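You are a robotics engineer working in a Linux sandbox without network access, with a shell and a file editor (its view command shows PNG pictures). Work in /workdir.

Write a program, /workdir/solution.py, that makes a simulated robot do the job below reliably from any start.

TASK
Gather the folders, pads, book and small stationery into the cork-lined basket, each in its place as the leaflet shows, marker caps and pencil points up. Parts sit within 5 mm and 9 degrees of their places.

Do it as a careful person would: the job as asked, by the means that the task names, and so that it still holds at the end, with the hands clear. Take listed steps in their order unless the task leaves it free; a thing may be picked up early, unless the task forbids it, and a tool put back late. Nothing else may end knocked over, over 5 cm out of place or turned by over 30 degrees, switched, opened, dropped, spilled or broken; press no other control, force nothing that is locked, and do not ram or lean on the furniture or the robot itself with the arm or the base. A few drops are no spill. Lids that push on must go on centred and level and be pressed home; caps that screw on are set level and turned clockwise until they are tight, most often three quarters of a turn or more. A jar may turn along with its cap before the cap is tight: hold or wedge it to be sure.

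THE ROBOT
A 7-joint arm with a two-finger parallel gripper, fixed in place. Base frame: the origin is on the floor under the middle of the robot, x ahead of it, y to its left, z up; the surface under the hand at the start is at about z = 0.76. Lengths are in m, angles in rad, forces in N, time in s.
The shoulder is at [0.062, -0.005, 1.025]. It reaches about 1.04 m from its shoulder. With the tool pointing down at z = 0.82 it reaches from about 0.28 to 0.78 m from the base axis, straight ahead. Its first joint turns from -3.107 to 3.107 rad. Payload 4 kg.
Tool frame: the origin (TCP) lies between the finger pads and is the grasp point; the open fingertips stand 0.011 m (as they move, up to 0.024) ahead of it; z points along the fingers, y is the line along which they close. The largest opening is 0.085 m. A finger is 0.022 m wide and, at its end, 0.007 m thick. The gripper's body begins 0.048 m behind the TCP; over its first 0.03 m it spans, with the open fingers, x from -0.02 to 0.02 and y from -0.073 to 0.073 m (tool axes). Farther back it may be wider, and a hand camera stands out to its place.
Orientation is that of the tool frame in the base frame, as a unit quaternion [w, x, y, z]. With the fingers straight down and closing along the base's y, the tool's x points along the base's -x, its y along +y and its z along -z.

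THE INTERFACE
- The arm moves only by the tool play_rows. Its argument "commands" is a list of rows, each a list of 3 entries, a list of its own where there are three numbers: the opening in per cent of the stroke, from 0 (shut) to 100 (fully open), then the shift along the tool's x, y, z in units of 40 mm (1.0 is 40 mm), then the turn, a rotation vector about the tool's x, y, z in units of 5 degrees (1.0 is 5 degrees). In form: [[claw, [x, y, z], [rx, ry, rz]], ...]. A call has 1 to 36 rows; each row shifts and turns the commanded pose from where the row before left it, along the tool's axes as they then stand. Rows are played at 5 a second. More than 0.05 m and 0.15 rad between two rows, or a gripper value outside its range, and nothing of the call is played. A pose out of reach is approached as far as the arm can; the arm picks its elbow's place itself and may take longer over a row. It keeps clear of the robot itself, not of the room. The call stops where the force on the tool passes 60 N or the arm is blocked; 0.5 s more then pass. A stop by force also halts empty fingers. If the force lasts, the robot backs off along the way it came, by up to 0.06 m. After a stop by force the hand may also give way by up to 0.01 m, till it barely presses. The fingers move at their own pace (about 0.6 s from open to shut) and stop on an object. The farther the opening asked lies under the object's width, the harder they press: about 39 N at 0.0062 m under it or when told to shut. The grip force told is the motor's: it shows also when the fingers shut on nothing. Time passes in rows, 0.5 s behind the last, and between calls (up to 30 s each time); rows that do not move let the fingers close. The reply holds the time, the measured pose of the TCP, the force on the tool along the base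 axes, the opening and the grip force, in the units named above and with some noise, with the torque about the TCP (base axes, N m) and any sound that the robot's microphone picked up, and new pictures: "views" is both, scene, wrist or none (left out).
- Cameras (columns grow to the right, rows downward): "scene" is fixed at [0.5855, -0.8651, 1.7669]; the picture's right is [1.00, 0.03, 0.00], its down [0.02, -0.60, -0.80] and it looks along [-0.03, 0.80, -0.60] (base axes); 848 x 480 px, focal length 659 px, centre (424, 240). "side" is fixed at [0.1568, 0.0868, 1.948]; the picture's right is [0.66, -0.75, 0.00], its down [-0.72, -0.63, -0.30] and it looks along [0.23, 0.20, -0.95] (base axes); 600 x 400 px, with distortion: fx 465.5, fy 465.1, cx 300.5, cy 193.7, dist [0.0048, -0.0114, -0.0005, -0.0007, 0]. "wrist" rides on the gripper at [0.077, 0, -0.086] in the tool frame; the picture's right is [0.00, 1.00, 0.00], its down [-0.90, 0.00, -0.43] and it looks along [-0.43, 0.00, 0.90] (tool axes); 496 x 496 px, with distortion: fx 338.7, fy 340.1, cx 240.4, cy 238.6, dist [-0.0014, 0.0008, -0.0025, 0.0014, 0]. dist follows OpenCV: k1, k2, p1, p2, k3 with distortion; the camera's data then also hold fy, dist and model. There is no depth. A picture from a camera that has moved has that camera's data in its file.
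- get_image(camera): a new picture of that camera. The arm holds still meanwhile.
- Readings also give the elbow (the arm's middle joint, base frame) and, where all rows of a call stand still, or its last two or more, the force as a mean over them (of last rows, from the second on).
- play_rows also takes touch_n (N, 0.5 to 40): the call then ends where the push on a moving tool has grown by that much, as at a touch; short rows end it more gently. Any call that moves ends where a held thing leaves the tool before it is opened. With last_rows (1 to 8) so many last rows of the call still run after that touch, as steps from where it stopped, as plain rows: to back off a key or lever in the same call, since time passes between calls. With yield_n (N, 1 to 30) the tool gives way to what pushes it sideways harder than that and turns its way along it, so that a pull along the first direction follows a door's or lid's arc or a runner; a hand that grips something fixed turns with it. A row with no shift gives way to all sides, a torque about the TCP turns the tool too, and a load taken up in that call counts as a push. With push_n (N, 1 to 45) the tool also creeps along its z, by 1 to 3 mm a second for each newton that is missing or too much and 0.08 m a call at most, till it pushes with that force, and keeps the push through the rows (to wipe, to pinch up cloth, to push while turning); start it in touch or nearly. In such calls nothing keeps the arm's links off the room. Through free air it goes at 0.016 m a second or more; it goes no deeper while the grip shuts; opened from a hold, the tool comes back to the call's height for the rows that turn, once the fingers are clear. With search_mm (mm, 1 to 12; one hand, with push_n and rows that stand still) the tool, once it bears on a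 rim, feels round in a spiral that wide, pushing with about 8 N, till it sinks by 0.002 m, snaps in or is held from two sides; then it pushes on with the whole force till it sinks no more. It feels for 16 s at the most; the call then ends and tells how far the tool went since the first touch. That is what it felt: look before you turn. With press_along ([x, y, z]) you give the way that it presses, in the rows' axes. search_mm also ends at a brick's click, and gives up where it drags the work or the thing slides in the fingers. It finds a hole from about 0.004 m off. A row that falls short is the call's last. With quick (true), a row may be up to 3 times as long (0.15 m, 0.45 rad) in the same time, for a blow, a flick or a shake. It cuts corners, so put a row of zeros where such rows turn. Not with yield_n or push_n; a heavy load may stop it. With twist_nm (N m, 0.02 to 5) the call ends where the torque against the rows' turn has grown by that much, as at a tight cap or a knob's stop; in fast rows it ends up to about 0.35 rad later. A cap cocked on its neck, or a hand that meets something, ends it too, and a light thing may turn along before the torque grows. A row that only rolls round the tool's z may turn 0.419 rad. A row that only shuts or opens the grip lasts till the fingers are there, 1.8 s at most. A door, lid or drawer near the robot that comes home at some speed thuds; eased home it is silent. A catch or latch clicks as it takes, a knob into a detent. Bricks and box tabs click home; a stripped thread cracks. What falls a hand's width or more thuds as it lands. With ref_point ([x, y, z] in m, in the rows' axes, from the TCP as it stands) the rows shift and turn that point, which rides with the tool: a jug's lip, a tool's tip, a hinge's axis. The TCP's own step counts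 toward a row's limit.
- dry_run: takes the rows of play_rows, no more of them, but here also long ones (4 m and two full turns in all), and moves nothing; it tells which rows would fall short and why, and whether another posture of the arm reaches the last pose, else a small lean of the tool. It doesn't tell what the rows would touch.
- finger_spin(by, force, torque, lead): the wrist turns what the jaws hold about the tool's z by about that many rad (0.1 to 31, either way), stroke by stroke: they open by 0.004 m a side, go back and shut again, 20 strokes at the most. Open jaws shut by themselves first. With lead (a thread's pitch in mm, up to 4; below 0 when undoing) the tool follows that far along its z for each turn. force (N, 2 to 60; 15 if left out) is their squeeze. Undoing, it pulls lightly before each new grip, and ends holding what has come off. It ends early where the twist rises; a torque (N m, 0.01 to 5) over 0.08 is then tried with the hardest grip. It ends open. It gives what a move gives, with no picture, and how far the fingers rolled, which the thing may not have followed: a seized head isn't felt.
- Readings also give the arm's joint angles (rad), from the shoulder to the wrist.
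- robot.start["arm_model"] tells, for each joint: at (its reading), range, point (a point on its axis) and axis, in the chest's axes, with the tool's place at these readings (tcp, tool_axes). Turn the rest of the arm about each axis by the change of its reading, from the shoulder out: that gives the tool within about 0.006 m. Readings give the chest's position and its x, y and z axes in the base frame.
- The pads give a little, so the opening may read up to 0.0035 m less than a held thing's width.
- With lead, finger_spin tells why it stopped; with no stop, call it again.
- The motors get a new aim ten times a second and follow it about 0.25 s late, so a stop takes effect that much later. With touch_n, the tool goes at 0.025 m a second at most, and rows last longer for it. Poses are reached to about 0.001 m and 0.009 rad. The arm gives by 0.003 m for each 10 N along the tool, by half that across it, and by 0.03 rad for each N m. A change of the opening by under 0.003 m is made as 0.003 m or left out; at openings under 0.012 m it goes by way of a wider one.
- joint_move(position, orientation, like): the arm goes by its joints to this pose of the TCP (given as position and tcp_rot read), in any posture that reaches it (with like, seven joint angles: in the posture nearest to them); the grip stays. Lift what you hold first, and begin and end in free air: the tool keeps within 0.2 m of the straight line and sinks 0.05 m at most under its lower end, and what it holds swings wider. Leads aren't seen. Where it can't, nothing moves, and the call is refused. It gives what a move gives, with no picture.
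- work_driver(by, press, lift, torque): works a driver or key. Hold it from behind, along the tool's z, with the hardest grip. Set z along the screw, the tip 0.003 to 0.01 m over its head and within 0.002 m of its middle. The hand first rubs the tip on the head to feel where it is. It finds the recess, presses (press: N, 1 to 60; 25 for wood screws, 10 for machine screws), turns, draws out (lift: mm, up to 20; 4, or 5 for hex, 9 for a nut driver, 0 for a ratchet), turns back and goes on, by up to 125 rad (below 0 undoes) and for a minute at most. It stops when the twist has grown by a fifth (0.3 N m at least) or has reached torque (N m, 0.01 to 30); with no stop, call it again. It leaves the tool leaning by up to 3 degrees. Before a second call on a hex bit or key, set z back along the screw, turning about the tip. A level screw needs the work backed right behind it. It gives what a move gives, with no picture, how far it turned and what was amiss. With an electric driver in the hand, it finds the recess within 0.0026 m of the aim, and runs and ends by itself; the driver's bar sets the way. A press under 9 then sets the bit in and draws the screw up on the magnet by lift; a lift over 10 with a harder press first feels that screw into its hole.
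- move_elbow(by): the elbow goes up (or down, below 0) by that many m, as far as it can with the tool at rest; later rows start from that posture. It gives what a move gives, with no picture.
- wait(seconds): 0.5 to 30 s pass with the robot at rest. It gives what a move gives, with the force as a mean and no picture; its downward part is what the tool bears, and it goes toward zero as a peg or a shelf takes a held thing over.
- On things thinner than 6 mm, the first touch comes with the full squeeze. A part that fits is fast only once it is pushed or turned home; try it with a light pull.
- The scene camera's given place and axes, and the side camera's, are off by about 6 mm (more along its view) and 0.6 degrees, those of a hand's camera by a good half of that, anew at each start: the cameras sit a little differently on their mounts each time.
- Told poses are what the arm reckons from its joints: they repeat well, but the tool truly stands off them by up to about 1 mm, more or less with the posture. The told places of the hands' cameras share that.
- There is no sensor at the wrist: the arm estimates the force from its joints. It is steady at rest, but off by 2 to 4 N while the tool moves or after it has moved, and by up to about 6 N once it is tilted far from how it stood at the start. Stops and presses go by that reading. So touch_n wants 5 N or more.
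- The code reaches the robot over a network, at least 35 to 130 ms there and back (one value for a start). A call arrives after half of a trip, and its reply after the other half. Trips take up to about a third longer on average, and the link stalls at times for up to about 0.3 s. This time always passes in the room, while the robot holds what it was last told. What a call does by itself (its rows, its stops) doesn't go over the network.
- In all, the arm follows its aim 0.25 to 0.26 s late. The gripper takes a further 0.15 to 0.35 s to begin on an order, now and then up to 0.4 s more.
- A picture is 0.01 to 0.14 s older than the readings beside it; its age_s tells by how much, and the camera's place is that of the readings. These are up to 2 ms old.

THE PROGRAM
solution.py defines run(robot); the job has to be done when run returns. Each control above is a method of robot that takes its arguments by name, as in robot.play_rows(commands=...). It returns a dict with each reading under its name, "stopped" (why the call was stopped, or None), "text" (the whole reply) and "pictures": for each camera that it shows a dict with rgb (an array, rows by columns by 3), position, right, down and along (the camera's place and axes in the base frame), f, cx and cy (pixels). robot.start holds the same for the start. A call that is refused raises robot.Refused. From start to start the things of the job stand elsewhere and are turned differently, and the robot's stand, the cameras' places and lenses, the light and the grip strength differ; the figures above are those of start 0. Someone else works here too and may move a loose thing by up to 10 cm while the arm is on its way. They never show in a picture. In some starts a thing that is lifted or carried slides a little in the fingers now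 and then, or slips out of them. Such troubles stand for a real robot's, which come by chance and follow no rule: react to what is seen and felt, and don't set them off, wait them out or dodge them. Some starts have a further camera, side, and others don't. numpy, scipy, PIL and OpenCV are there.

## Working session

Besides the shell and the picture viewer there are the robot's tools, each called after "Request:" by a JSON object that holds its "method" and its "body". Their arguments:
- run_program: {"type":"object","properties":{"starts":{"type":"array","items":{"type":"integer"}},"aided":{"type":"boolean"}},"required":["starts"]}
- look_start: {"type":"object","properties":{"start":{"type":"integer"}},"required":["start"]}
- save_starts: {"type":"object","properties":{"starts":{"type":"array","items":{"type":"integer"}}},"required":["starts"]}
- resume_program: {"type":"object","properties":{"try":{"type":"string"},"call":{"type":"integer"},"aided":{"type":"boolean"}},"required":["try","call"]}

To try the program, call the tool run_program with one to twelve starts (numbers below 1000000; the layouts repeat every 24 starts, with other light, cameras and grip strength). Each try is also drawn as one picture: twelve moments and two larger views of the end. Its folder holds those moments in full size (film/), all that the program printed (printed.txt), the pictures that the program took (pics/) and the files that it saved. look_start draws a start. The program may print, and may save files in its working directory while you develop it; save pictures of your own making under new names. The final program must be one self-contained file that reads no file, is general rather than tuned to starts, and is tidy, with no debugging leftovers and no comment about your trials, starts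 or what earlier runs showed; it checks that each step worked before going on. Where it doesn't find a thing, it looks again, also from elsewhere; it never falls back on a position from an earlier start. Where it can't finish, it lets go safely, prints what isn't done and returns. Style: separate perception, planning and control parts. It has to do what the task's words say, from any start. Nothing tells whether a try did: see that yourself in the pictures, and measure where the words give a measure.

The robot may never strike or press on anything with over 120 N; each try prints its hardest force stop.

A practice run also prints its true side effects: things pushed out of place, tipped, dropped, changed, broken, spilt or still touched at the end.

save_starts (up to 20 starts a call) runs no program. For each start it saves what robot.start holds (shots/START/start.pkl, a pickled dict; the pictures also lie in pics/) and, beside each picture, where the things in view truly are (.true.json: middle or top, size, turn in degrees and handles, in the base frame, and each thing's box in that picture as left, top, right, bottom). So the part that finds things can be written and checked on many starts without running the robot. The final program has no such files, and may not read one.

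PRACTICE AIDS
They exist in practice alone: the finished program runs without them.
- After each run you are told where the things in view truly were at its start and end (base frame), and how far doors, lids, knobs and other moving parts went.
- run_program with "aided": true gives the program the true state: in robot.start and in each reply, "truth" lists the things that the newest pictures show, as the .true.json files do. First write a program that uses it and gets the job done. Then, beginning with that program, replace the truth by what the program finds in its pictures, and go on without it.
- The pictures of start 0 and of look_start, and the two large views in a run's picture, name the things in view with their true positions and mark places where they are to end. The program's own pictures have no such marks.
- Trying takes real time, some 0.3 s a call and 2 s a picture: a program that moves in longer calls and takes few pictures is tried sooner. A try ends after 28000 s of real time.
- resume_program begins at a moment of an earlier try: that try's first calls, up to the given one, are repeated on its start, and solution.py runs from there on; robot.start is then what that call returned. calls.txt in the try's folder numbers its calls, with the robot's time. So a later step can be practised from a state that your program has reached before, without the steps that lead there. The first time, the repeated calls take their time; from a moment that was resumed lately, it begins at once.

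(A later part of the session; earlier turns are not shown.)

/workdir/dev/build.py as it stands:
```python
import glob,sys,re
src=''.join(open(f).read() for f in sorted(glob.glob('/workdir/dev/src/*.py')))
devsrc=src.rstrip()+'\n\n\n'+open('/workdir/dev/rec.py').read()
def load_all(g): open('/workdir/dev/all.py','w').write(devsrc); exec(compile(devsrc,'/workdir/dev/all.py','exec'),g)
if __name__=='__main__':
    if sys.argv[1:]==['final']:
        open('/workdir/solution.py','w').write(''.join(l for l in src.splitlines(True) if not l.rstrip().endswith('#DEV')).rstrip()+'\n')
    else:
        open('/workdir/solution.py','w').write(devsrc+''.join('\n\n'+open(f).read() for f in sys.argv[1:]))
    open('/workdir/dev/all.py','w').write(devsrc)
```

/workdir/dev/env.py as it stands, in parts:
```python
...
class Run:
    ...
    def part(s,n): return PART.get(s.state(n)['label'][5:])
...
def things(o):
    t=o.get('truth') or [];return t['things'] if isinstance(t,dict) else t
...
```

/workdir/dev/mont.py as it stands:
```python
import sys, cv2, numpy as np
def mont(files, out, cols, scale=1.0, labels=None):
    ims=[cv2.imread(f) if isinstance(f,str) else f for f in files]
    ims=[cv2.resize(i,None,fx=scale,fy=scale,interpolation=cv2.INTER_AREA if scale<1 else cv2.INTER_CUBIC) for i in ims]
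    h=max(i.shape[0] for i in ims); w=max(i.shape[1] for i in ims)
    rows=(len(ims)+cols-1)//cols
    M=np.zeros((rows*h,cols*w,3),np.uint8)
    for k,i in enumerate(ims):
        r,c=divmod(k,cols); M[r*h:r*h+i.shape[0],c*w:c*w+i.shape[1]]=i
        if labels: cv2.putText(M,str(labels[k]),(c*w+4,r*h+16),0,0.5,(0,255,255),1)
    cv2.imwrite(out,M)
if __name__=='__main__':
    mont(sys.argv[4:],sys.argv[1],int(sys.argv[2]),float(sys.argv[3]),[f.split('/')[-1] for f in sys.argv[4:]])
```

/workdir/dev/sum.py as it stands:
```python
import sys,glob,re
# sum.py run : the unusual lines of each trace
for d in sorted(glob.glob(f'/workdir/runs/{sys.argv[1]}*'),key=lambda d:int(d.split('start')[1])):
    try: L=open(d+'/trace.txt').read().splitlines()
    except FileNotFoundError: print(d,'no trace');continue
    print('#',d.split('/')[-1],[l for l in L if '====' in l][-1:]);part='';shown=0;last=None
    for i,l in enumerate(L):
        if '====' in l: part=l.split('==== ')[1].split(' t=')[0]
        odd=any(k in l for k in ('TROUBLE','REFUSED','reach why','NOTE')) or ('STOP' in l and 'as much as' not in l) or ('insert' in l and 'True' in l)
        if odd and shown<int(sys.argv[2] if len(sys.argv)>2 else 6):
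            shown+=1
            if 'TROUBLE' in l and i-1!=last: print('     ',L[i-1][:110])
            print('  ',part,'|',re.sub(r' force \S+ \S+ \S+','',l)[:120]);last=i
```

Request:
{"method": "run_program", "body": {"starts": [60,61,62,63,64,65,66,67,68,69,70,71], "aided": true}}

```text
start 60: the program ran to its end; ended at 1576 s after 616 calls; force stops 0; side effects: none; picture: runs/030_start60/film.png
truly, at the start (base frame, m): manila folder middle [0.227, 0.637, 0.878], turned 41.0 degrees; payroll folder middle [0.199, 0.668, 0.878], turned 41.0 degrees; steno pad middle [0.317, 0.655, 0.872], turned 41.0 degrees; steno pad middle [0.224, 0.518, 0.872], turned 41.0 degrees; spiral notebook middle [0.345, 0.624, 0.862], turned 41.0 degrees; spiral notebook middle [0.197, 0.55, 0.862], turned 41.0 degrees; paperback book middle [0.357, 0.579, 0.852], turned 41.0 degrees; battery pack middle [0.244, 0.48, 0.82], turned 41.0 degrees; pencil middle [0.727, 0.141, 0.779], turned -73.0 degrees; pencil middle [0.75, 0.064, 0.779], turned -73.0 degrees; flip chart marker middle [0.739, 0.102, 0.783], turned -73.0 degrees; flip chart marker middle [0.762, 0.025, 0.783], turned -73.0 degrees; flip chart marker middle [0.715, 0.178, 0.783], turned -73.0 degrees; stapler middle [0.344, 0.19, 0.774], turned -47.0 degrees; stapler middle [0.172, 0.32, 0.774], turned -59.0 degrees; wall charger middle [0.609, -0.072, 0.79], turned 16.0 degrees
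truly, at the end (base frame, m): manila folder middle [0.519, 0.406, 0.88], turned -45.0 degrees; payroll folder middle [0.501, 0.388, 0.88], turned -45.0 degrees; steno pad middle [0.427, 0.425, 0.875], turned -45.0 degrees; steno pad middle [0.538, 0.314, 0.875], turned -45.0 degrees; spiral notebook middle [0.407, 0.407, 0.865], turned -45.0 degrees; spiral notebook middle [0.517, 0.294, 0.865], turned -45.0 degrees; paperback book middle [0.371, 0.396, 0.86], turned -45.0 degrees; battery pack middle [0.449, 0.319, 0.843], turned -45.0 degrees; pencil middle [0.509, 0.256, 0.86], turned -16.0 degrees; pencil middle [0.537, 0.228, 0.86], turned -16.0 degrees; flip chart marker middle [0.461, 0.253, 0.846], turned 1.0 degrees; flip chart marker middle [0.488, 0.226, 0.846], turned 5.0 degrees; flip chart marker middle [0.513, 0.201, 0.846], turned 15.0 degrees; stapler middle [0.331, 0.372, 0.821], turned -45.0 degrees; stapler middle [0.404, 0.303, 0.821], turned -44.0 degrees; wall charger middle [0.283, 0.362, 0.83], turned -45.0 degrees

start 61: the program ran to its end; ended at 1422 s after 591 calls; force stops 0; side effects: none; picture: runs/030_start61/film.png
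truly, at the start (base frame, m): manila folder middle [0.166, 0.698, 0.878], turned 37.0 degrees; payroll folder middle [0.141, 0.732, 0.878], turned 37.0 degrees; steno pad middle [0.258, 0.71, 0.872], turned 37.0 degrees; steno pad middle [0.155, 0.58, 0.872], turned 37.0 degrees; spiral notebook middle [0.283, 0.676, 0.862], turned 37.0 degrees; spiral notebook middle [0.129, 0.614, 0.862], turned 37.0 degrees; paperback book middle [0.292, 0.63, 0.852], turned 37.0 degrees; battery pack middle [0.172, 0.541, 0.82], turned 37.0 degrees; pencil middle [0.611, 0.16, 0.779], turned -11.0 degrees; pencil middle [0.69, 0.145, 0.779], turned -11.0 degrees; flip chart marker middle [0.652, 0.152, 0.783], turned -11.0 degrees; flip chart marker middle [0.73, 0.137, 0.783], turned -11.0 degrees; flip chart marker middle [0.573, 0.167, 0.783], turned -11.0 degrees; stapler middle [0.36, 0.164, 0.774], turned -68.0 degrees; stapler middle [0.215, 0.27, 0.774], turned 154.0 degrees; wall charger middle [0.711, -0.073, 0.79], turned -110.0 degrees
truly, at the end (base frame, m): manila folder middle [0.481, 0.442, 0.88], turned -45.0 degrees; payroll folder middle [0.464, 0.422, 0.88], turned -45.0 degrees; steno pad middle [0.389, 0.464, 0.875], turned -45.0 degrees; steno pad middle [0.503, 0.349, 0.875], turned -45.0 degrees; spiral notebook middle [0.37, 0.443, 0.865], turned -45.0 degrees; spiral notebook middle [0.484, 0.329, 0.865], turned -46.0 degrees; paperback book middle [0.337, 0.432, 0.86], turned -45.0 degrees; battery pack middle [0.414, 0.355, 0.843], turned -45.0 degrees; pencil middle [0.474, 0.293, 0.86], turned 14.0 degrees; pencil middle [0.504, 0.263, 0.86], turned 20.0 degrees; flip chart marker middle [0.426, 0.288, 0.846], turned 29.0 degrees; flip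 chart marker middle [0.452, 0.262, 0.846], turned 52.0 degrees; flip chart marker middle [0.477, 0.236, 0.846], turned 30.0 degrees; stapler middle [0.296, 0.408, 0.821], turned -45.0 degrees; stapler middle [0.366, 0.339, 0.821], turned -45.0 degrees; wall charger middle [0.247, 0.397, 0.83], turned 135.0 degrees

start 62: the program ran to its end; ended at 1460 s after 593 calls; force stops 0; side effects: none; picture: runs/030_start62/film.png
truly, at the start (base frame, m): manila folder middle [0.255, 0.625, 0.878], turned 40.0 degrees; payroll folder middle [0.227, 0.657, 0.878], turned 40.0 degrees; steno pad middle [0.345, 0.642, 0.872], turned 40.0 degrees; steno pad middle [0.25, 0.507, 0.872], turned 40.0 degrees; spiral notebook middle [0.372, 0.61, 0.862], turned 40.0 degrees; spiral notebook middle [0.223, 0.539, 0.862], turned 40.0 degrees; paperback book middle [0.384, 0.565, 0.852], turned 40.0 degrees; battery pack middle [0.269, 0.468, 0.82], turned 40.0 degrees; pencil middle [0.737, 0.147, 0.779], turned -49.0 degrees; pencil middle [0.79, 0.087, 0.779], turned -49.0 degrees; flip chart marker middle [0.764, 0.117, 0.783], turned -49.0 degrees; flip chart marker middle [0.816, 0.056, 0.783], turned -49.0 degrees; flip chart marker middle [0.711, 0.177, 0.783], turned -49.0 degrees; stapler middle [0.612, 0.036, 0.774], turned 40.0 degrees; stapler middle [0.338, 0.255, 0.774], turned -9.0 degrees; wall charger middle [0.685, -0.072, 0.79], turned -68.0 degrees
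truly, at the end (base frame, m): manila folder middle [0.588, 0.405, 0.88], turned -45.0 degrees; payroll folder middle [0.572, 0.389, 0.88], turned -45.0 degrees; steno pad middle [0.496, 0.427, 0.875], turned -45.0 degrees; steno pad middle [0.611, 0.313, 0.875], turned -45.0 degrees; spiral notebook middle [0.479, 0.406, 0.865], turned -45.0 degrees; spiral notebook middle [0.591, 0.295, 0.865], turned -45.0 degrees; paperback book middle [0.441, 0.399, 0.86], turned -45.0 degrees; battery pack middle [0.519, 0.32, 0.843], turned -42.0 degrees; pencil middle [0.579, 0.258, 0.86], turned -31.0 degrees; pencil middle [0.607, 0.228, 0.86], turned 20.0 degrees; flip chart marker middle [0.531, 0.251, 0.846], turned -87.0 degrees; flip chart marker middle [0.556, 0.225, 0.846], turned 7.0 degrees; flip chart marker middle [0.582, 0.2, 0.846], turned 15.0 degrees; stapler middle [0.401, 0.373, 0.821], turned -45.0 degrees; stapler middle [0.473, 0.302, 0.821], turned -45.0 degrees; wall charger middle [0.354, 0.361, 0.83], turned -45.0 degrees

start 63: the program ran to its end; ended at 1260 s after 520 calls; force stops 0; side effects: none; picture: runs/030_start63/film.png
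truly, at the start (base frame, m): manila folder middle [0.191, 0.637, 0.878], turned 40.0 degrees; payroll folder middle [0.164, 0.669, 0.878], turned 40.0 degrees; steno pad middle [0.282, 0.653, 0.872], turned 40.0 degrees; steno pad middle [0.186, 0.519, 0.872], turned 40.0 degrees; spiral notebook middle [0.309, 0.621, 0.862], turned 40.0 degrees; spiral notebook middle [0.159, 0.551, 0.862], turned 40.0 degrees; paperback book middle [0.32, 0.576, 0.852], turned 40.0 degrees; battery pack middle [0.205, 0.48, 0.82], turned 40.0 degrees; pencil middle [0.682, 0.16, 0.779], turned -64.0 degrees; pencil middle [0.718, 0.089, 0.779], turned -64.0 degrees; flip chart marker middle [0.7, 0.124, 0.783], turned -64.0 degrees; flip chart marker middle [0.736, 0.052, 0.783], turned -64.0 degrees; flip chart marker middle [0.665, 0.195, 0.783], turned -64.0 degrees; stapler middle [0.364, 0.126, 0.774], turned -49.0 degrees; stapler middle [0.263, 0.223, 0.774], turned -163.0 degrees; wall charger middle [0.603, 0.031, 0.79], turned -122.0 degrees
truly, at the end (base frame, m): manila folder middle [0.518, 0.407, 0.88], turned -45.0 degrees; payroll folder middle [0.501, 0.389, 0.88], turned -45.0 degrees; steno pad middle [0.427, 0.425, 0.875], turned -45.0 degrees; steno pad middle [0.539, 0.314, 0.875], turned -45.0 degrees; spiral notebook middle [0.407, 0.406, 0.865], turned -45.0 degrees; spiral notebook middle [0.519, 0.296, 0.865], turned -45.0 degrees; paperback book middle [0.372, 0.395, 0.86], turned -45.0 degrees; battery pack middle [0.45, 0.32, 0.843], turned -45.0 degrees; pencil middle [0.511, 0.255, 0.861], turned -14.0 degrees; pencil middle [0.539, 0.229, 0.86], turned 1.0 degrees; flip chart marker middle [0.463, 0.251, 0.846], turned -90.0 degrees;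 flip chart marker middle [0.489, 0.227, 0.846], turned 3.0 degrees; flip chart marker middle [0.515, 0.2, 0.846], turned 15.0 degrees; stapler middle [0.331, 0.373, 0.821], turned -45.0 degrees; stapler middle [0.403, 0.303, 0.821], turned -45.0 degrees; wall charger middle [0.282, 0.361, 0.83], turned -45.0 degrees

start 64: the program ran to its end; ended at 1604 s after 673 calls; force stops 0; side effects: none; picture: runs/030_start64/film.png
truly, at the start (base frame, m): manila folder middle [0.475, 0.436, 0.878], turned 21.0 degrees; payroll folder middle [0.46, 0.476, 0.878], turned 21.0 degrees; steno pad middle [0.566, 0.423, 0.872], turned 21.0 degrees; steno pad middle [0.432, 0.326, 0.872], turned 21.0 degrees; spiral notebook middle [0.581, 0.384, 0.862], turned 21.0 degrees; spiral notebook middle [0.417, 0.365, 0.862], turned 21.0 degrees; paperback book middle [0.578, 0.337, 0.852], turned 21.0 degrees; battery pack middle [0.438, 0.283, 0.82], turned 21.0 degrees; pencil middle [0.509, -0.284, 0.779], turned -80.0 degrees; pencil middle [0.523, -0.363, 0.779], turned -80.0 degrees; flip chart marker middle [0.516, -0.324, 0.783], turned -80.0 degrees; flip chart marker middle [0.53, -0.403, 0.783], turned -80.0 degrees; flip chart marker middle [0.503, -0.245, 0.783], turned -80.0 degrees; stapler middle [0.267, 0.081, 0.774], turned -82.0 degrees; stapler middle [0.321, 0.172, 0.774], turned -96.0 degrees; wall charger middle [0.379, -0.45, 0.79], turned -34.0 degrees
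truly, at the end (base frame, m): manila folder middle [0.604, 0.018, 0.88], turned -90.0 degrees; payroll folder middle [0.579, 0.018, 0.88], turned -90.0 degrees; steno pad middle [0.551, 0.102, 0.875], turned -90.0 degrees; steno pad middle [0.553, -0.063, 0.875], turned -90.0 degrees; spiral notebook middle [0.526, 0.099, 0.865], turned -90.0 degrees; spiral notebook middle [0.526, -0.06, 0.865], turned -90.0 degrees; paperback book middle [0.493, 0.117, 0.86], turned -90.0 degrees; battery pack middle [0.493, 0.008, 0.843], turned -90.0 degrees; pencil middle [0.491, -0.08, 0.86], turned -21.0 degrees; pencil middle [0.495, -0.118, 0.861], turned -20.0 degrees; flip chart marker middle [0.454, -0.048, 0.846], turned -19.0 degrees; flip chart marker middle [0.454, -0.085, 0.846], turned -1.0 degrees; flip chart marker middle [0.455, -0.122, 0.846], turned -2.0 degrees; stapler middle [0.447, 0.13, 0.821], turned -90.0 degrees; stapler middle [0.448, 0.03, 0.821], turned -90.0 degrees; wall charger middle [0.405, 0.153, 0.83], turned -90.0 degrees

start 65: the program ran to its end; ended at 1310 s after 557 calls; force stops 0; side effects: none; picture: runs/030_start65/film.png
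truly, at the start (base frame, m): manila folder middle [0.133, 0.663, 0.878], turned 60.0 degrees; payroll folder middle [0.097, 0.684, 0.878], turned 60.0 degrees; steno pad middle [0.213, 0.709, 0.872], turned 60.0 degrees; steno pad middle [0.169, 0.55, 0.872], turned 60.0 degrees; spiral notebook middle [0.249, 0.688, 0.862], turned 60.0 degrees; spiral notebook middle [0.133, 0.571, 0.862], turned 60.0 degrees; paperback book middle [0.275, 0.65, 0.852], turned 60.0 degrees; battery pack middle [0.2, 0.52, 0.82], turned 60.0 degrees; pencil middle [0.656, 0.226, 0.779], turned -37.0 degrees; pencil middle [0.72, 0.177, 0.779], turned -37.0 degrees; flip chart marker middle [0.688, 0.201, 0.783], turned -37.0 degrees; flip chart marker middle [0.752, 0.153, 0.783], turned -37.0 degrees; flip chart marker middle [0.625, 0.249, 0.783], turned -37.0 degrees; stapler middle [0.415, 0.178, 0.774], turned 102.0 degrees; stapler middle [0.345, 0.236, 0.774], turned 60.0 degrees; wall charger middle [0.236, 0.354, 0.79], turned -42.0 degrees
truly, at the end (base frame, m): manila folder middle [0.52, 0.476, 0.88], turned -45.0 degrees; payroll folder middle [0.501, 0.458, 0.88], turned -45.0 degrees; steno pad middle [0.428, 0.496, 0.875], turned -45.0 degrees; steno pad middle [0.541, 0.383, 0.875], turned -45.0 degrees; spiral notebook middle [0.409, 0.478, 0.865], turned -45.0 degrees; spiral notebook middle [0.038, 0.625, 0.797], turned 58.0 degrees; paperback book middle [0.372, 0.465, 0.86], turned -45.0 degrees; battery pack middle [0.449, 0.39, 0.843], turned -45.0 degrees; pencil middle [0.51, 0.33, 0.86], turned -14.0 degrees; pencil middle [0.539, 0.301, 0.86], turned -15.0 degrees; flip chart marker middle [0.463, 0.323, 0.846], turned -69.0 degrees; flip chart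 marker middle [0.488, 0.297, 0.846], turned -2.0 degrees; flip chart marker middle [0.514, 0.271, 0.846], turned 30.0 degrees; stapler middle [0.333, 0.443, 0.821], turned -45.0 degrees; stapler middle [0.402, 0.374, 0.821], turned -45.0 degrees; wall charger middle [0.282, 0.43, 0.83], turned -45.0 degrees
Not done: the black notebook (it was not found).

start 66: the program ran to its end; ended at 1256 s after 516 calls; force stops 0; side effects: none; picture: runs/030_start66/film.png
truly, at the start (base frame, m): manila folder middle [0.19, 0.671, 0.878], turned 31.0 degrees; payroll folder middle [0.168, 0.707, 0.878], turned 31.0 degrees; steno pad middle [0.282, 0.672, 0.872], turned 31.0 degrees; steno pad middle [0.166, 0.554, 0.872], turned 31.0 degrees; spiral notebook middle [0.303, 0.636, 0.862], turned 31.0 degrees; spiral notebook middle [0.144, 0.59, 0.862], turned 31.0 degrees; paperback book middle [0.307, 0.59, 0.852], turned 31.0 degrees; battery pack middle [0.178, 0.513, 0.82], turned 31.0 degrees; pencil middle [0.648, 0.135, 0.779], turned -48.0 degrees; pencil middle [0.701, 0.076, 0.779], turned -48.0 degrees; flip chart marker middle [0.675, 0.105, 0.783], turned -48.0 degrees; flip chart marker middle [0.729, 0.045, 0.783], turned -48.0 degrees; flip chart marker middle [0.622, 0.165, 0.783], turned -48.0 degrees; stapler middle [0.441, 0.134, 0.774], turned 33.0 degrees; stapler middle [0.248, 0.352, 0.774], turned 163.0 degrees; wall charger middle [0.624, -0.041, 0.79], turned 54.0 degrees
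truly, at the end (base frame, m): manila folder middle [0.555, 0.441, 0.88], turned -45.0 degrees; payroll folder middle [0.536, 0.424, 0.88], turned -45.0 degrees; steno pad middle [0.461, 0.46, 0.875], turned -45.0 degrees; steno pad middle [0.575, 0.348, 0.875], turned -45.0 degrees; spiral notebook middle [0.443, 0.442, 0.865], turned -45.0 degrees; spiral notebook middle [0.557, 0.328, 0.865], turned -45.0 degrees; paperback book middle [0.408, 0.432, 0.86], turned -45.0 degrees; battery pack middle [0.484, 0.355, 0.843], turned -44.0 degrees; pencil middle [0.545, 0.293, 0.86], turned 16.0 degrees; pencil middle [0.573, 0.264, 0.86], turned -3.0 degrees; flip chart marker middle [0.496, 0.287, 0.846], turned -91.0 degrees; flip chart marker middle [0.522, 0.262, 0.846], turned 43.0 degrees; flip chart marker middle [0.549, 0.236, 0.846], turned 30.0 degrees; stapler middle [0.367, 0.407, 0.821], turned -45.0 degrees; stapler middle [0.438, 0.338, 0.821], turned -45.0 degrees; wall charger middle [0.318, 0.396, 0.83], turned 135.0 degrees

start 67: the program ran to its end; ended at 5758 s after 2746 calls; force stops 0; side effects: none; picture: runs/030_start67/film.png
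truly, at the start (base frame, m): manila folder middle [0.076, 0.686, 0.878], turned 38.0 degrees; payroll folder middle [0.05, 0.719, 0.878], turned 38.0 degrees; steno pad middle [0.167, 0.7, 0.872], turned 38.0 degrees; steno pad middle [0.068, 0.568, 0.872], turned 38.0 degrees; spiral notebook middle [0.193, 0.667, 0.862], turned 38.0 degrees; spiral notebook middle [0.042, 0.601, 0.862], turned 38.0 degrees; paperback book middle [0.204, 0.622, 0.852], turned 38.0 degrees; battery pack middle [0.086, 0.529, 0.82], turned 38.0 degrees; pencil middle [0.553, 0.277, 0.779], turned -45.0 degrees; pencil middle [0.609, 0.22, 0.779], turned -45.0 degrees; flip chart marker middle [0.582, 0.247, 0.783], turned -45.0 degrees; flip chart marker middle [0.638, 0.191, 0.783], turned -45.0 degrees; flip chart marker middle [0.526, 0.304, 0.783], turned -45.0 degrees; stapler middle [0.288, 0.222, 0.774], turned -45.0 degrees; stapler middle [0.046, 0.405, 0.774], turned -48.0 degrees; wall charger middle [0.585, 0.06, 0.79], turned 123.0 degrees
truly, at the end (base frame, m): manila folder middle [0.422, 0.537, 0.88], turned -40.0 degrees; payroll folder middle [0.407, 0.517, 0.88], turned -40.0 degrees; steno pad middle [0.332, 0.549, 0.875], turned -40.0 degrees; steno pad middle [0.452, 0.446, 0.875], turned -40.0 degrees; spiral notebook middle [0.314, 0.527, 0.865], turned -40.0 degrees; spiral notebook middle [0.435, 0.426, 0.865], turned -40.0 degrees; paperback book middle [0.28, 0.513, 0.86], turned -40.0 degrees; battery pack middle [0.363, 0.445, 0.843], turned -41.0 degrees; pencil middle [0.431, 0.388, 0.861], turned -5.0 degrees; pencil middle [0.459, 0.362, 0.86], turned 37.0 degrees; flip chart marker middle [0.385, 0.384, 0.846], turned -55.0 degrees; flip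 chart marker middle [0.407, 0.356, 0.846], turned 46.0 degrees; flip chart marker middle [0.436, 0.331, 0.846], turned 29.0 degrees; stapler middle [0.242, 0.487, 0.821], turned -40.0 degrees; stapler middle [0.317, 0.424, 0.821], turned -40.0 degrees; wall charger middle [0.193, 0.471, 0.83], turned -39.0 degrees
Not done: the red marker (the fingers did not get hold of it).
Not done: the pink cube (it does not go into its pocket).

start 68: the program ran to its end; ended at 1220 s after 521 calls; force stops 0; side effects: none; picture: runs/030_start68/film.png
truly, at the start (base frame, m): manila folder middle [0.156, 0.691, 0.878], turned 31.0 degrees; payroll folder middle [0.134, 0.727, 0.878], turned 31.0 degrees; steno pad middle [0.248, 0.693, 0.872], turned 31.0 degrees; steno pad middle [0.132, 0.574, 0.872], turned 31.0 degrees; spiral notebook middle [0.27, 0.657, 0.862], turned 31.0 degrees; spiral notebook middle [0.111, 0.61, 0.862], turned 31.0 degrees; paperback book middle [0.274, 0.611, 0.852], turned 31.0 degrees; battery pack middle [0.145, 0.533, 0.82], turned 31.0 degrees; pencil middle [0.617, 0.189, 0.779], turned -47.0 degrees; pencil middle [0.672, 0.131, 0.779], turned -47.0 degrees; flip chart marker middle [0.645, 0.159, 0.783], turned -47.0 degrees; flip chart marker middle [0.7, 0.101, 0.783], turned -47.0 degrees; flip chart marker middle [0.591, 0.218, 0.783], turned -47.0 degrees; stapler middle [0.392, 0.209, 0.774], turned -44.0 degrees; stapler middle [0.236, 0.345, 0.774], turned -110.0 degrees; wall charger middle [0.378, 0.152, 0.79], turned -174.0 degrees
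truly, at the end (base frame, m): manila folder middle [0.519, 0.475, 0.88], turned -45.0 degrees; payroll folder middle [0.501, 0.46, 0.88], turned -45.0 degrees; steno pad middle [0.426, 0.497, 0.875], turned -45.0 degrees; steno pad middle [0.54, 0.382, 0.875], turned -45.0 degrees; spiral notebook middle [0.408, 0.475, 0.865], turned -45.0 degrees; spiral notebook middle [0.519, 0.365, 0.865], turned -45.0 degrees; paperback book middle [0.374, 0.466, 0.86], turned -45.0 degrees; battery pack middle [0.449, 0.391, 0.843], turned -46.0 degrees; pencil middle [0.511, 0.329, 0.86], turned 14.0 degrees; pencil middle [0.539, 0.301, 0.86], turned -16.0 degrees; flip chart marker middle [0.459, 0.323, 0.846], turned -76.0 degrees; flip chart marker middle [0.487, 0.298, 0.846], turned 43.0 degrees; flip chart marker middle [0.513, 0.272, 0.846], turned 30.0 degrees; stapler middle [0.331, 0.443, 0.821], turned -45.0 degrees; stapler middle [0.403, 0.374, 0.821], turned -45.0 degrees; wall charger middle [0.284, 0.431, 0.83], turned -44.0 degrees

start 69: the program ran to its end; ended at 1169 s after 495 calls; force stops 0; side effects: none; picture: runs/030_start69/film.png
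truly, at the start (base frame, m): manila folder middle [0.128, 0.648, 0.878], turned 44.0 degrees; payroll folder middle [0.099, 0.678, 0.878], turned 44.0 degrees; steno pad middle [0.217, 0.67, 0.872], turned 44.0 degrees; steno pad middle [0.131, 0.529, 0.872], turned 44.0 degrees; spiral notebook middle [0.247, 0.64, 0.862], turned 44.0 degrees; spiral notebook middle [0.102, 0.559, 0.862], turned 44.0 degrees; paperback book middle [0.261, 0.596, 0.852], turned 44.0 degrees; battery pack middle [0.153, 0.492, 0.82], turned 44.0 degrees; pencil middle [0.659, 0.232, 0.779], turned -40.0 degrees; pencil middle [0.721, 0.181, 0.779], turned -40.0 degrees; flip chart marker middle [0.69, 0.206, 0.783], turned -40.0 degrees; flip chart marker middle [0.752, 0.155, 0.783], turned -40.0 degrees; flip chart marker middle [0.629, 0.257, 0.783], turned -40.0 degrees; stapler middle [0.347, 0.237, 0.774], turned -5.0 degrees; stapler middle [0.237, 0.343, 0.774], turned -91.0 degrees; wall charger middle [0.604, 0.076, 0.79], turned 154.0 degrees
truly, at the end (base frame, m): manila folder middle [0.518, 0.475, 0.88], turned -45.0 degrees; payroll folder middle [0.5, 0.46, 0.88], turned -45.0 degrees; steno pad middle [0.426, 0.495, 0.875], turned -45.0 degrees; steno pad middle [0.538, 0.382, 0.875], turned -45.0 degrees; spiral notebook middle [0.408, 0.476, 0.865], turned -45.0 degrees; spiral notebook middle [0.519, 0.364, 0.865], turned -45.0 degrees; paperback book middle [0.371, 0.467, 0.86], turned -45.0 degrees; battery pack middle [0.448, 0.389, 0.843], turned -44.0 degrees; pencil middle [0.508, 0.329, 0.86], turned 15.0 degrees; pencil middle [0.538, 0.3, 0.86], turned 13.0 degrees; flip chart marker middle [0.463, 0.322, 0.846], turned -70.0 degrees; flip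 chart marker middle [0.488, 0.297, 0.846], turned 50.0 degrees; flip chart marker middle [0.514, 0.272, 0.846], turned 30.0 degrees; stapler middle [0.332, 0.442, 0.821], turned -45.0 degrees; stapler middle [0.402, 0.374, 0.821], turned -45.0 degrees; wall charger middle [0.283, 0.43, 0.83], turned -46.0 degrees

start 70: the program ran to its end; ended at 1418 s after 591 calls; force stops 0; side effects: none; picture: runs/030_start70/film.png
truly, at the start (base frame, m): manila folder middle [0.481, 0.383, 0.878], turned 9.0 degrees; payroll folder middle [0.474, 0.424, 0.878], turned 9.0 degrees; steno pad middle [0.567, 0.351, 0.872], turned 9.0 degrees; steno pad middle [0.417, 0.283, 0.872], turned 9.0 degrees; spiral notebook middle [0.574, 0.31, 0.862], turned 9.0 degrees; spiral notebook middle [0.41, 0.325, 0.862], turned 9.0 degrees; paperback book middle [0.562, 0.265, 0.852], turned 9.0 degrees; battery pack middle [0.414, 0.24, 0.82], turned 9.0 degrees; pencil middle [0.538, -0.33, 0.779], turned -82.0 degrees; pencil middle [0.548, -0.41, 0.779], turned -82.0 degrees; flip chart marker middle [0.543, -0.371, 0.783], turned -82.0 degrees; flip chart marker middle [0.554, -0.45, 0.783], turned -82.0 degrees; flip chart marker middle [0.533, -0.291, 0.783], turned -82.0 degrees; stapler middle [0.324, -0.116, 0.774], turned 67.0 degrees; stapler middle [0.322, 0.11, 0.774], turned 111.0 degrees; wall charger middle [0.399, -0.251, 0.79], turned -126.0 degrees
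truly, at the end (base frame, m): manila folder middle [0.603, -0.03, 0.88], turned -90.0 degrees; payroll folder middle [0.579, -0.03, 0.88], turned -90.0 degrees; steno pad middle [0.552, 0.05, 0.875], turned -90.0 degrees; steno pad middle [0.552, -0.111, 0.875], turned -90.0 degrees; spiral notebook middle [0.526, 0.047, 0.865], turned -90.0 degrees; spiral notebook middle [0.524, -0.108, 0.865], turned -90.0 degrees; paperback book middle [0.493, 0.067, 0.86], turned -90.0 degrees; battery pack middle [0.492, -0.042, 0.843], turned -90.0 degrees; pencil middle [0.492, -0.128, 0.86], turned -22.0 degrees; pencil middle [0.492, -0.168, 0.86], turned -29.0 degrees; flip chart marker middle [0.454, -0.096, 0.846], turned -15.0 degrees; flip chart marker middle [0.454, -0.134, 0.846], turned -10.0 degrees; flip chart marker middle [0.455, -0.171, 0.846], turned -15.0 degrees; stapler middle [0.447, 0.078, 0.821], turned -90.0 degrees; stapler middle [0.45, -0.022, 0.821], turned -90.0 degrees; wall charger middle [0.406, 0.105, 0.83], turned -90.0 degrees

start 71: the program ran to its end; ended at 1387 s after 599 calls; force stops 0; side effects: none; picture: runs/030_start71/film.png
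truly, at the start (base frame, m): manila folder middle [0.246, 0.643, 0.878], turned 45.0 degrees; payroll folder middle [0.216, 0.672, 0.878], turned 45.0 degrees; steno pad middle [0.334, 0.668, 0.872], turned 45.0 degrees; steno pad middle [0.252, 0.524, 0.872], turned 45.0 degrees; spiral notebook middle [0.364, 0.638, 0.862], turned 45.0 degrees; spiral notebook middle [0.222, 0.554, 0.862], turned 45.0 degrees; paperback book middle [0.38, 0.594, 0.852], turned 45.0 degrees; battery pack middle [0.275, 0.488, 0.82], turned 45.0 degrees; pencil middle [0.609, 0.11, 0.779], turned -29.0 degrees; pencil middle [0.679, 0.071, 0.779], turned -29.0 degrees; flip chart marker middle [0.645, 0.09, 0.783], turned -29.0 degrees; flip chart marker middle [0.715, 0.051, 0.783], turned -29.0 degrees; flip chart marker middle [0.575, 0.129, 0.783], turned -29.0 degrees; stapler middle [0.382, 0.147, 0.774], turned 110.0 degrees; stapler middle [0.199, 0.322, 0.774], turned -28.0 degrees; wall charger middle [0.249, 0.243, 0.79], turned -106.0 degrees
truly, at the end (base frame, m): manila folder middle [0.519, 0.405, 0.88], turned -45.0 degrees; payroll folder middle [0.501, 0.387, 0.88], turned -45.0 degrees; steno pad middle [0.425, 0.428, 0.875], turned -45.0 degrees; steno pad middle [0.538, 0.315, 0.875], turned -45.0 degrees; spiral notebook middle [0.408, 0.405, 0.865], turned -45.0 degrees; spiral notebook middle [0.52, 0.294, 0.865], turned -45.0 degrees; paperback book middle [0.371, 0.395, 0.86], turned -45.0 degrees; battery pack middle [0.45, 0.321, 0.843], turned -45.0 degrees; pencil middle [0.51, 0.261, 0.861], turned 13.0 degrees; pencil middle [0.538, 0.231, 0.86], turned -14.0 degrees; flip chart marker middle [0.46, 0.253, 0.846], turned 27.0 degrees; flip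 chart marker middle [0.488, 0.228, 0.846], turned 45.0 degrees; flip chart marker middle [0.513, 0.201, 0.846], turned 19.0 degrees; stapler middle [0.332, 0.371, 0.821], turned -45.0 degrees; stapler middle [0.403, 0.302, 0.821], turned -45.0 degrees; wall charger middle [0.283, 0.361, 0.83], turned -45.0 degrees
```

```bash
cd /workdir && python3 dev/sum.py 030 8; cd dev; python3 final.py 030
```

```text
# 030_start60 [' 614 ==== end t=1570 wall 2585 cpu 72']
   yellow steno pad |  122 NOTE nudge part yellow steno pad met True at 0.5
       383 near sup 0.03 n 90 d -1.2 3.7 0.0 r -0.0 0.0 -1.8
   yellow stapler |  384 TROUBLE why it is not where it was
   review |  559 NOTE nudge part left pencil met True at -0.3
   review |  584 NOTE nudge part right pencil met False at -0.7
   review |  599 NOTE nudge part right pencil met False at -0.4
# 030_start61 [' 589 ==== end t=1416 wall 2525 cpu 66']
   blue steno pad |  106 NOTE nudge part blue steno pad met True at 0.4
   blue steno pad |  122 NOTE nudge part blue steno pad met True at -0.0
   yellow steno pad |  168 NOTE nudge part yellow steno pad met True at 0.2
   review |  557 NOTE nudge part right pencil met True at -2.5
   review |  573 NOTE nudge part right pencil met True at -0.9
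# 030_start62 [' 591 ==== end t=1454 wall 2425 cpu 68']
   blue steno pad |   97 NOTE nudge part blue steno pad met False at -0.3
   yellow steno pad |  141 NOTE nudge part yellow steno pad met False at -0.3
   black notebook |  194 NOTE nudge part black notebook met True at -0.1
   red notebook |  240 NOTE nudge part red notebook met True at -0.2
# 030_start63 [' 517 ==== end t=1254 wall 2139 cpu 61']
# 030_start64 [' 671 ==== end t=1599 wall 2851 cpu 78']
   manila folder |   46 insert aside 0.0 0.0 0.0 sunk 42.8 of 48.2 stopped True
   blue steno pad |   79 STOP call play_rows why stopped in row 14: the held thing left the tool; the commanded pose is
   blue steno pad |   79 TROUBLE why it slipped from the fingers
   blue steno pad |  120 NOTE nudge part blue steno pad met True at -0.2
   blue steno pad |  137 NOTE nudge part blue steno pad met True at -0.1
   red notebook |  232 NOTE nudge part red notebook met True at -0.3
   red notebook |  249 NOTE nudge part red notebook met True at -0.0
       467 near sup 0.09 n 103 d 2.3 -1.2 0.0 r 0.0 -0.0 -0.9
   red stapler |  468 TROUBLE why it is not where it was
# 030_start65 [' 554 ==== end t=1303 wall 2416 cpu 81']
    |   17 REFUSED why it found no way there; nothing moved
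   black notebook |  121 STOP call play_rows why stopped in row 4: the held thing left the tool; the commanded pose is 
   black notebook |  121 TROUBLE why it slipped from the fingers
       135 black notebook sup 0.00 n 0 d -562.0 -167.7 -765.5 r 0.2 0.1 -60.0
   black notebook |  135 TROUBLE why it was not found
   red marker |  270 REFUSED why it found no way there; nothing moved
   glue stick |  442 insert aside 0.0 0.0 -0.0 sunk 18.2 of 28.2 stopped True
       498 black notebook sup 0.00 n 0 d -562.0 -167.7 -765.5 r 0.2 0.1 -60.0
   black notebook |  498 TROUBLE why it was not found
       513 black notebook sup 0.00 n 0 d -562.0 -167.7 -765.5 r 0.2 0.1 -60.0
   black notebook |  513 TROUBLE why it was not found
# 030_start66 [' 514 ==== end t=1251 wall 2157 cpu 63']
    |   18 REFUSED why it found no way there; nothing moved
   red notebook |  169 NOTE nudge part red notebook met True at 0.3
# 030_start67 ['2743 ==== end t=5751 wall 10446 cpu 503']
    |   17 REFUSED why it found no way there; nothing moved
   battery pack |  177 REFUSED why it found no way there; nothing moved
       289 insert aside 0.0 -0.0 0.0 sunk 37.8 of 38.2 stopped False
   red marker |  291 TROUBLE why the arm fell short of its path
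       362 red marker sup 0.28 n 116 d 15.1 881.3 303.1 r -0.1 0.1 90.0
   red marker |  362 TROUBLE why it was not found
       540 basket sup 0.71 n 141 d 0.7 0.4 0.0 r -0.0 -0.0 -0.1
   pink cube |  540 TROUBLE why it does not go into its pocket
       569 basket sup 0.71 n 143 d -0.1 0.0 0.0 r -0.0 -0.0 0.3
   pink cube |  569 TROUBLE why it does not go into its pocket
       600 basket sup 0.71 n 140 d -0.1 0.4 0.0 r -0.0 -0.0 0.2
   pink cube |  600 TROUBLE why it does not go into its pocket
       629 basket sup 0.70 n 141 d -0.1 -0.1 0.0 r -0.0 -0.0 0.1
   pink cube |  629 TROUBLE why it does not go into its pocket
# 030_start68 [' 518 ==== end t=1213 wall 2118 cpu 68']
    |   17 REFUSED why it found no way there; nothing moved
       349 near sup 0.00 n 97 d 0.0 0.0 0.0 r 0.0 0.0 0.0
   yellow stapler |  350 TROUBLE why it is not where it was
# 030_start69 [' 493 ==== end t=1164 wall 2031 cpu 59']
# 030_start70 [' 589 ==== end t=1413 wall 2423 cpu 62']
   manila folder |   46 insert aside 0.0 0.0 0.0 sunk 34.3 of 48.2 stopped True
   manila folder |   54 NOTE squared slide 21.8
   manila folder |   62 insert aside 0.0 0.0 0.0 sunk 25.3 of 48.2 stopped True
   manila folder |   70 NOTE squared slide -34.2
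   manila folder |   78 insert aside 0.0 0.0 0.0 sunk 28.8 of 48.2 stopped True
   manila folder |   86 NOTE squared slide -33.8
   red notebook |  228 NOTE nudge part red notebook met True at 0.5
   pink cube |  535 STOP call joint_move why the held thing left the tool; the commanded pose is now the measured o
# 030_start71 [' 596 ==== end t=1380 wall 2517 cpu 80']
   battery pack |  199 STOP call play_rows why stopped in row 8: the held thing left the tool; the commanded pose is 
   battery pack |  199 TROUBLE why it slipped from the fingers
   battery pack |  209 REFUSED why it found no way there; nothing moved
   red marker |  335 STOP call play_rows why stopped in row 5: the held thing left the tool; the commanded pose is 
   red marker |  335 TROUBLE why it slipped from the fingers
   red stapler |  447 STOP call play_rows why stopped in row 6: the held thing left the tool; the commanded pose is 
   red stapler |  447 TROUBLE why it slipped from the fingers
030_start60 20 
030_start61 20 right pencil (3 0 -0) t0
030_start62 20 
030_start63 20 black notebook (-3 1 -0) t0; left pencil (2 -0 1) t2; red stapler (-3 -2 -0) t0; grey charger (-2 -1 -2) t0
030_start64 20 right pencil (-0 3 1) t2
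030_start65 19 yellow steno pad (3 2 -0) t0; red notebook (2 3 -1) t0
030_start66 20 black notebook (3 0 -0) t0
030_start67 18 manila folder (-2 -3 -1) t0; payroll folder (-0 -3 -1) t0; book (3 -3 -1) t0; left pencil (3 -1 1) t3; green marker (-2 -3 0) t0; blue marker (-1 -3 0) t0; yellow stapler (-2 -3 -0) t0; red stapler (-0 -3 -1) t0; grey charger (-0 -3 -3) t0
030_start68 20 
030_start69 20 
030_start70 20 red notebook (3 1 -1) t0
030_start71 20 left pencil (-1 3 1) t3
```

```bash
cd /workdir && awk '$1>=270 && $1<=420' runs/030_start67/trace.txt | cut -c1-150 | head -40; cd dev; python3 - <<'E'
from env import *
R=Run('030_start67')
for i in range(283,296):
    c,k,o=R.log[i]
    if 'refused' in o: print(i,c,'refused');continue
    ts=[t for t in things(o) if 'manila' in t['name']]
    print(i,c,len(k.get('commands',[])),o['time'],o['position'],o['joint angles'],o['wrist_force'],o['grip_width'],(o['stopped'] or '')[:60],ts[0]['centre'] if ts else '', o['text'].split('\n')[-1][:150] if i in(291,) else '')
print(R.log[291][2]['text'])
E
```

```text
 275 track sup 0.88 n 114 d -0.1 -2.5 -0.2 r -0.0 0.0 -0.0
 277 near sup 0.83 n 126 d -0.1 0.1 0.0 r 0.0 0.0 -0.0
 280 grip width 15.6 want 16.0
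 285 basket sup 0.98 n 12 d 0.5 -0.6 -0.0 r 0.0 0.0 -0.1
 287 basket sup 0.98 n 35 d 0.5 -1.1 0.0 r -0.0 -0.0 -0.2
 289 insert aside 0.0 -0.0 0.0 sunk 37.8 of 38.2 stopped False
 291 TROUBLE why the arm fell short of its path
 292 ==== red marker t=741 wall 1325 cpu 53
 301 pen rest sup 0.62 n 502 d -0.3 -3.8 0.0 r 0.0 -0.0 -0.1
 301 red marker sup 0.08 n 166 d -0.0 0.3 12.0 r -0.3 -0.0 -0.0
 301 red marker sup 0.00 n 0 d 15.1 -45.2 312.6 r -65.8 65.8 71.4
 303 pen rest sup 0.60 n 685 d -0.3 -3.8 0.0 r 0.0 -0.0 -0.1
 303 red marker sup 0.08 n 240 d -0.0 0.1 11.9 r -0.4 -0.0 -0.0
 303 red marker sup 0.00 n 0 d 15.1 8.0 244.7 r -35.4 35.4 84.9
 305 pen rest sup 0.61 n 926 d -0.3 -3.8 0.0 r 0.0 -0.0 -0.1
 305 red marker sup 0.08 n 320 d -0.0 -0.0 11.9 r -0.7 -0.0 -0.0
 305 red marker sup 0.00 n 0 d 15.1 102.9 327.2 r 92.6 -92.6 50.6
 310 pen rest sup 0.62 n 485 d -0.5 -3.8 0.0 r -0.0 0.0 -0.1
 310 red marker sup 0.08 n 158 d 0.0 -0.5 11.0 r 1.1 0.0 0.0
 310 red marker sup 0.40 n 76 d 15.1 -82.2 -2.1 r -0.0 0.0 90.0
 314 pen rest sup 0.59 n 317 d -0.4 -3.7 0.0 r 0.0 -0.0 -0.1
 314 red marker sup 0.14 n 111 d -0.0 -3.3 8.2 r -0.2 0.0 -0.0
 314 red marker sup 0.44 n 67 d 15.1 -79.7 10.7 r 0.2 -0.2 90.0
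 318 pen rest sup 0.56 n 356 d 0.0 -4.2 0.1 r -0.0 -0.0 -0.2
 318 red marker sup 0.13 n 119 d -0.0 3.1 10.3 r 1.2 -0.0 0.0
 318 red marker sup 0.12 n 119 d -41.4 292.9 14.3 r 90.0 -90.0 53.1
 323 pen rest sup 0.83 n 85 d -0.7 -3.6 0.0 r 0.0 -0.0 -0.1
 323 red marker sup 0.00 n 11 d 0.0 0.0 -0.0 r -0.0 0.0 -0.0
 323 red marker sup 0.09 n 24 d 15.1 -70.7 111.8 r 126.4 -126.4 2.0
 330 pen rest sup 0.12 n 164 d 177.5 -8.2 0.0 r 0.0 0.0 -2.9
 330 red marker sup 0.27 n 21 d -0.0 1.5 -14.8 r -1.4 -0.0 -0.0
 330 red marker sup 0.00 n 80 d 15.1 -25.6 307.6 r -65.8 65.8 71.4
 335 pen rest sup 0.56 n 203 d -0.5 -3.7 0.0 r 0.0 -0.0 -0.1
 335 red marker sup 0.13 n 74 d -0.0 0.7 2.2 r 0.1 -0.0 0.0
 335 red marker sup 0.00 n 0 d 783.1 235.8 -520.5 r 34.9 -85.0 -34.9
 341 pen rest sup 0.69 n 43 d -6.8 -9.2 0.0 r 0.0 0.0 -4.8
 341 red marker sup 0.00 n 0 d 0.0 0.0 -0.0 r -0.0 0.0 -0.0
 341 red marker sup 0.00 n 0 d 783.1 235.8 -520.5 r 34.9 -85.0 -34.9
 347 pen rest sup 0.14 n 94 d -7.9 156.4 0.0 r 0.0 0.0 -29.8
 347 red marker sup 0.00 n 0 d 0.0 0.0 -0.0 r -0.0 0.0 -0.0
283 joint_move 0 718.7 [0.4293, 0.2379, 1.0079] [0.853, 0.67, -0.276, 1.398, 0.764, 1.731, -1.124] [-0.9, 1.0, 0.0] 0.0156  [0.41, 0.512, 0.88] 
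284 joint_move 0 723.5 [0.3387, 0.3589, 1.0721] [1.23, 0.497, -0.531, 2.068, 1.45, 1.634, -2.541] [2.2, 2.5, 0.9] 0.0156  [0.41, 0.512, 0.88] Traceback (most recent call last):
  File "<stdin>", line 7, in <module>
KeyError: 'time'
```

```bash
cd /workdir/dev; python3 - <<'E'
from env import *
R=Run('030_start67')
for i in list(range(284,294)):
    c,k,o=R.log[i]
    if 'refused' in o or 'time' not in o: continue
    ts=[t for t in things(o) if 'manila' in t['name']]
    print(i,c,len(k.get('commands',[])),o['position'],o['joint angles'],o['wrist_force'],o['grip_width'],(o['stopped'] or '')[:60],ts[0]['centre'] if ts else '')
print(R.log[291][2]['text'][-600:]);print(np.round([r[1]+r[2] for r in R.log[291][1]['commands']],2).sum(0))
last=None
for i,(c,k,o) in enumerate(R.log):
    ts=[t for t in things(o) if 'manila' in t['name']]
    if i>100 and ts:
        p=np.array(ts[0]['centre'])
        if last is None or np.linalg.norm(p-last)>0.003: print(i,c,p,R.part(i).name if R.part(i) else None,o.get('wrist_force'));last=p
E
grep -E "====|TROUBLE" ../runs/030_start67/trace.txt | awk '$1>360' | sed 's/wall.*//' | cut -c1-70 | awk 'NR<=44' | paste - - | column -t -s$'\t'
```

```text
284 joint_move 0 [0.3387, 0.3589, 1.0721] [1.23, 0.497, -0.531, 2.068, 1.45, 1.634, -2.541] [2.2, 2.5, 0.9] 0.0156  [0.41, 0.512, 0.88]
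286 play_rows 9 [0.3389, 0.3588, 0.9216] [1.318, 0.883, -0.428, 2.149, 1.559, 1.637, -2.99] [2.3, 1.6, -0.2] 0.0156  [0.41, 0.512, 0.88]
288 play_rows 4 [0.3392, 0.3586, 0.9208] [1.318, 0.885, -0.426, 2.15, 1.56, 1.637, -3.002] [1.5, 1.8, -0.9] 0.0156  [0.41, 0.512, 0.88]
289 play_rows 30 [0.3398, 0.3593, 0.8712] [1.059, 1.204, -0.813, 2.112, 1.717, 2.044, -3.06] [-0.4, 0.3, 1.4] 0.0156  [0.41, 0.512, 0.88]
290 play_rows 2 [0.3396, 0.3594, 0.871] [1.059, 1.204, -0.813, 2.112, 1.716, 2.042, -3.06] [2.4, 3.6, 0.7] 0.0213  [0.41, 0.512, 0.88]
291 play_rows 11 [0.3386, 0.3607, 0.872] [1.061, 1.201, -0.815, 2.108, 1.714, 2.044, -3.056] [2.4, 3.5, 0.1] 0.0213  [0.41, 0.512, 0.88]
293 play_rows 11 [0.3737, 0.4084, 1.0415] [1.112, 0.667, -0.614, 1.939, 1.593, 1.677, -2.52] [3.1, 1.8, -0.5] 0.0213  [0.41, 0.512, 0.88]
time: 741.4
position: [0.3386, 0.3607, 0.872]
tcp_rot: [0.001, 0.796, 0.001, 0.605]
wrist_force: [2.4, 3.5, 0.1]
moment: [-0.52, 0.23, -0.54]
grip_width: 0.0213
grip_force: 0.1
joint angles: [1.061, 1.201, -0.815, 2.108, 1.714, 2.044, -3.056]
elbow: [0.2571, 0.3371, 1.1812]
out of reach, approached as far as the arm can: row 2 (row 2: joint 6, 7 at its end (1 is at the shoulder); short by 0.006 m and 0.0 rad)
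joints allow a turn about the tool's z of: [0.0, -6.109]
chest position: [-0.0, -0.0001, 1.0248]
chest axes: [[1.0, 0.0, 0.0], [0.0, 1.0, 0.0], [0.0, 0.0, 1.0]]
[ 0.    0.   -1.36  0.    0.    0.  ]
101 play_rows [0.41  0.512 0.88 ] yellow steno pad [2.2, 1.6, 0.1]
656 play_rows [0.411 0.515 0.88 ] pink cube [-0.5, 0.3, -0.8]
685 play_rows [0.419 0.524 0.88 ] pink cube [-0.9, 2.3, -0.8]
1071 play_rows [0.42  0.528 0.88 ] pink cube [1.1, 2.6, -2.0]
1086 play_rows [0.422 0.531 0.88 ] pink cube [1.7, 3.4, -1.9]
1101 play_rows [0.423 0.534 0.88 ] pink cube [0.1, 3.2, -0.6]
1166 play_rows [0.419 0.53  0.88 ] pink cube [1.5, 3.2, 4.5]
1167 play_rows [0.424 0.536 0.88 ] pink cube [0.6, 3.9, -1.2]
1181 play_rows [0.419 0.53  0.88 ] pink cube [0.4, 2.6, 2.5]
1928 play_rows [0.426 0.54  0.88 ] pink cube [-0.8, 3.6, -1.4]
2064 play_rows [0.421 0.535 0.88 ] pink cube [-0.9, 4.4, 2.0]
2498 play_rows [0.426 0.542 0.88 ] pink cube [-2.7, 2.4, -1.9]
2623 play_rows [0.423 0.538 0.88 ] pink cube [0.9, 4.9, 4.1]bash: column: command not found
```

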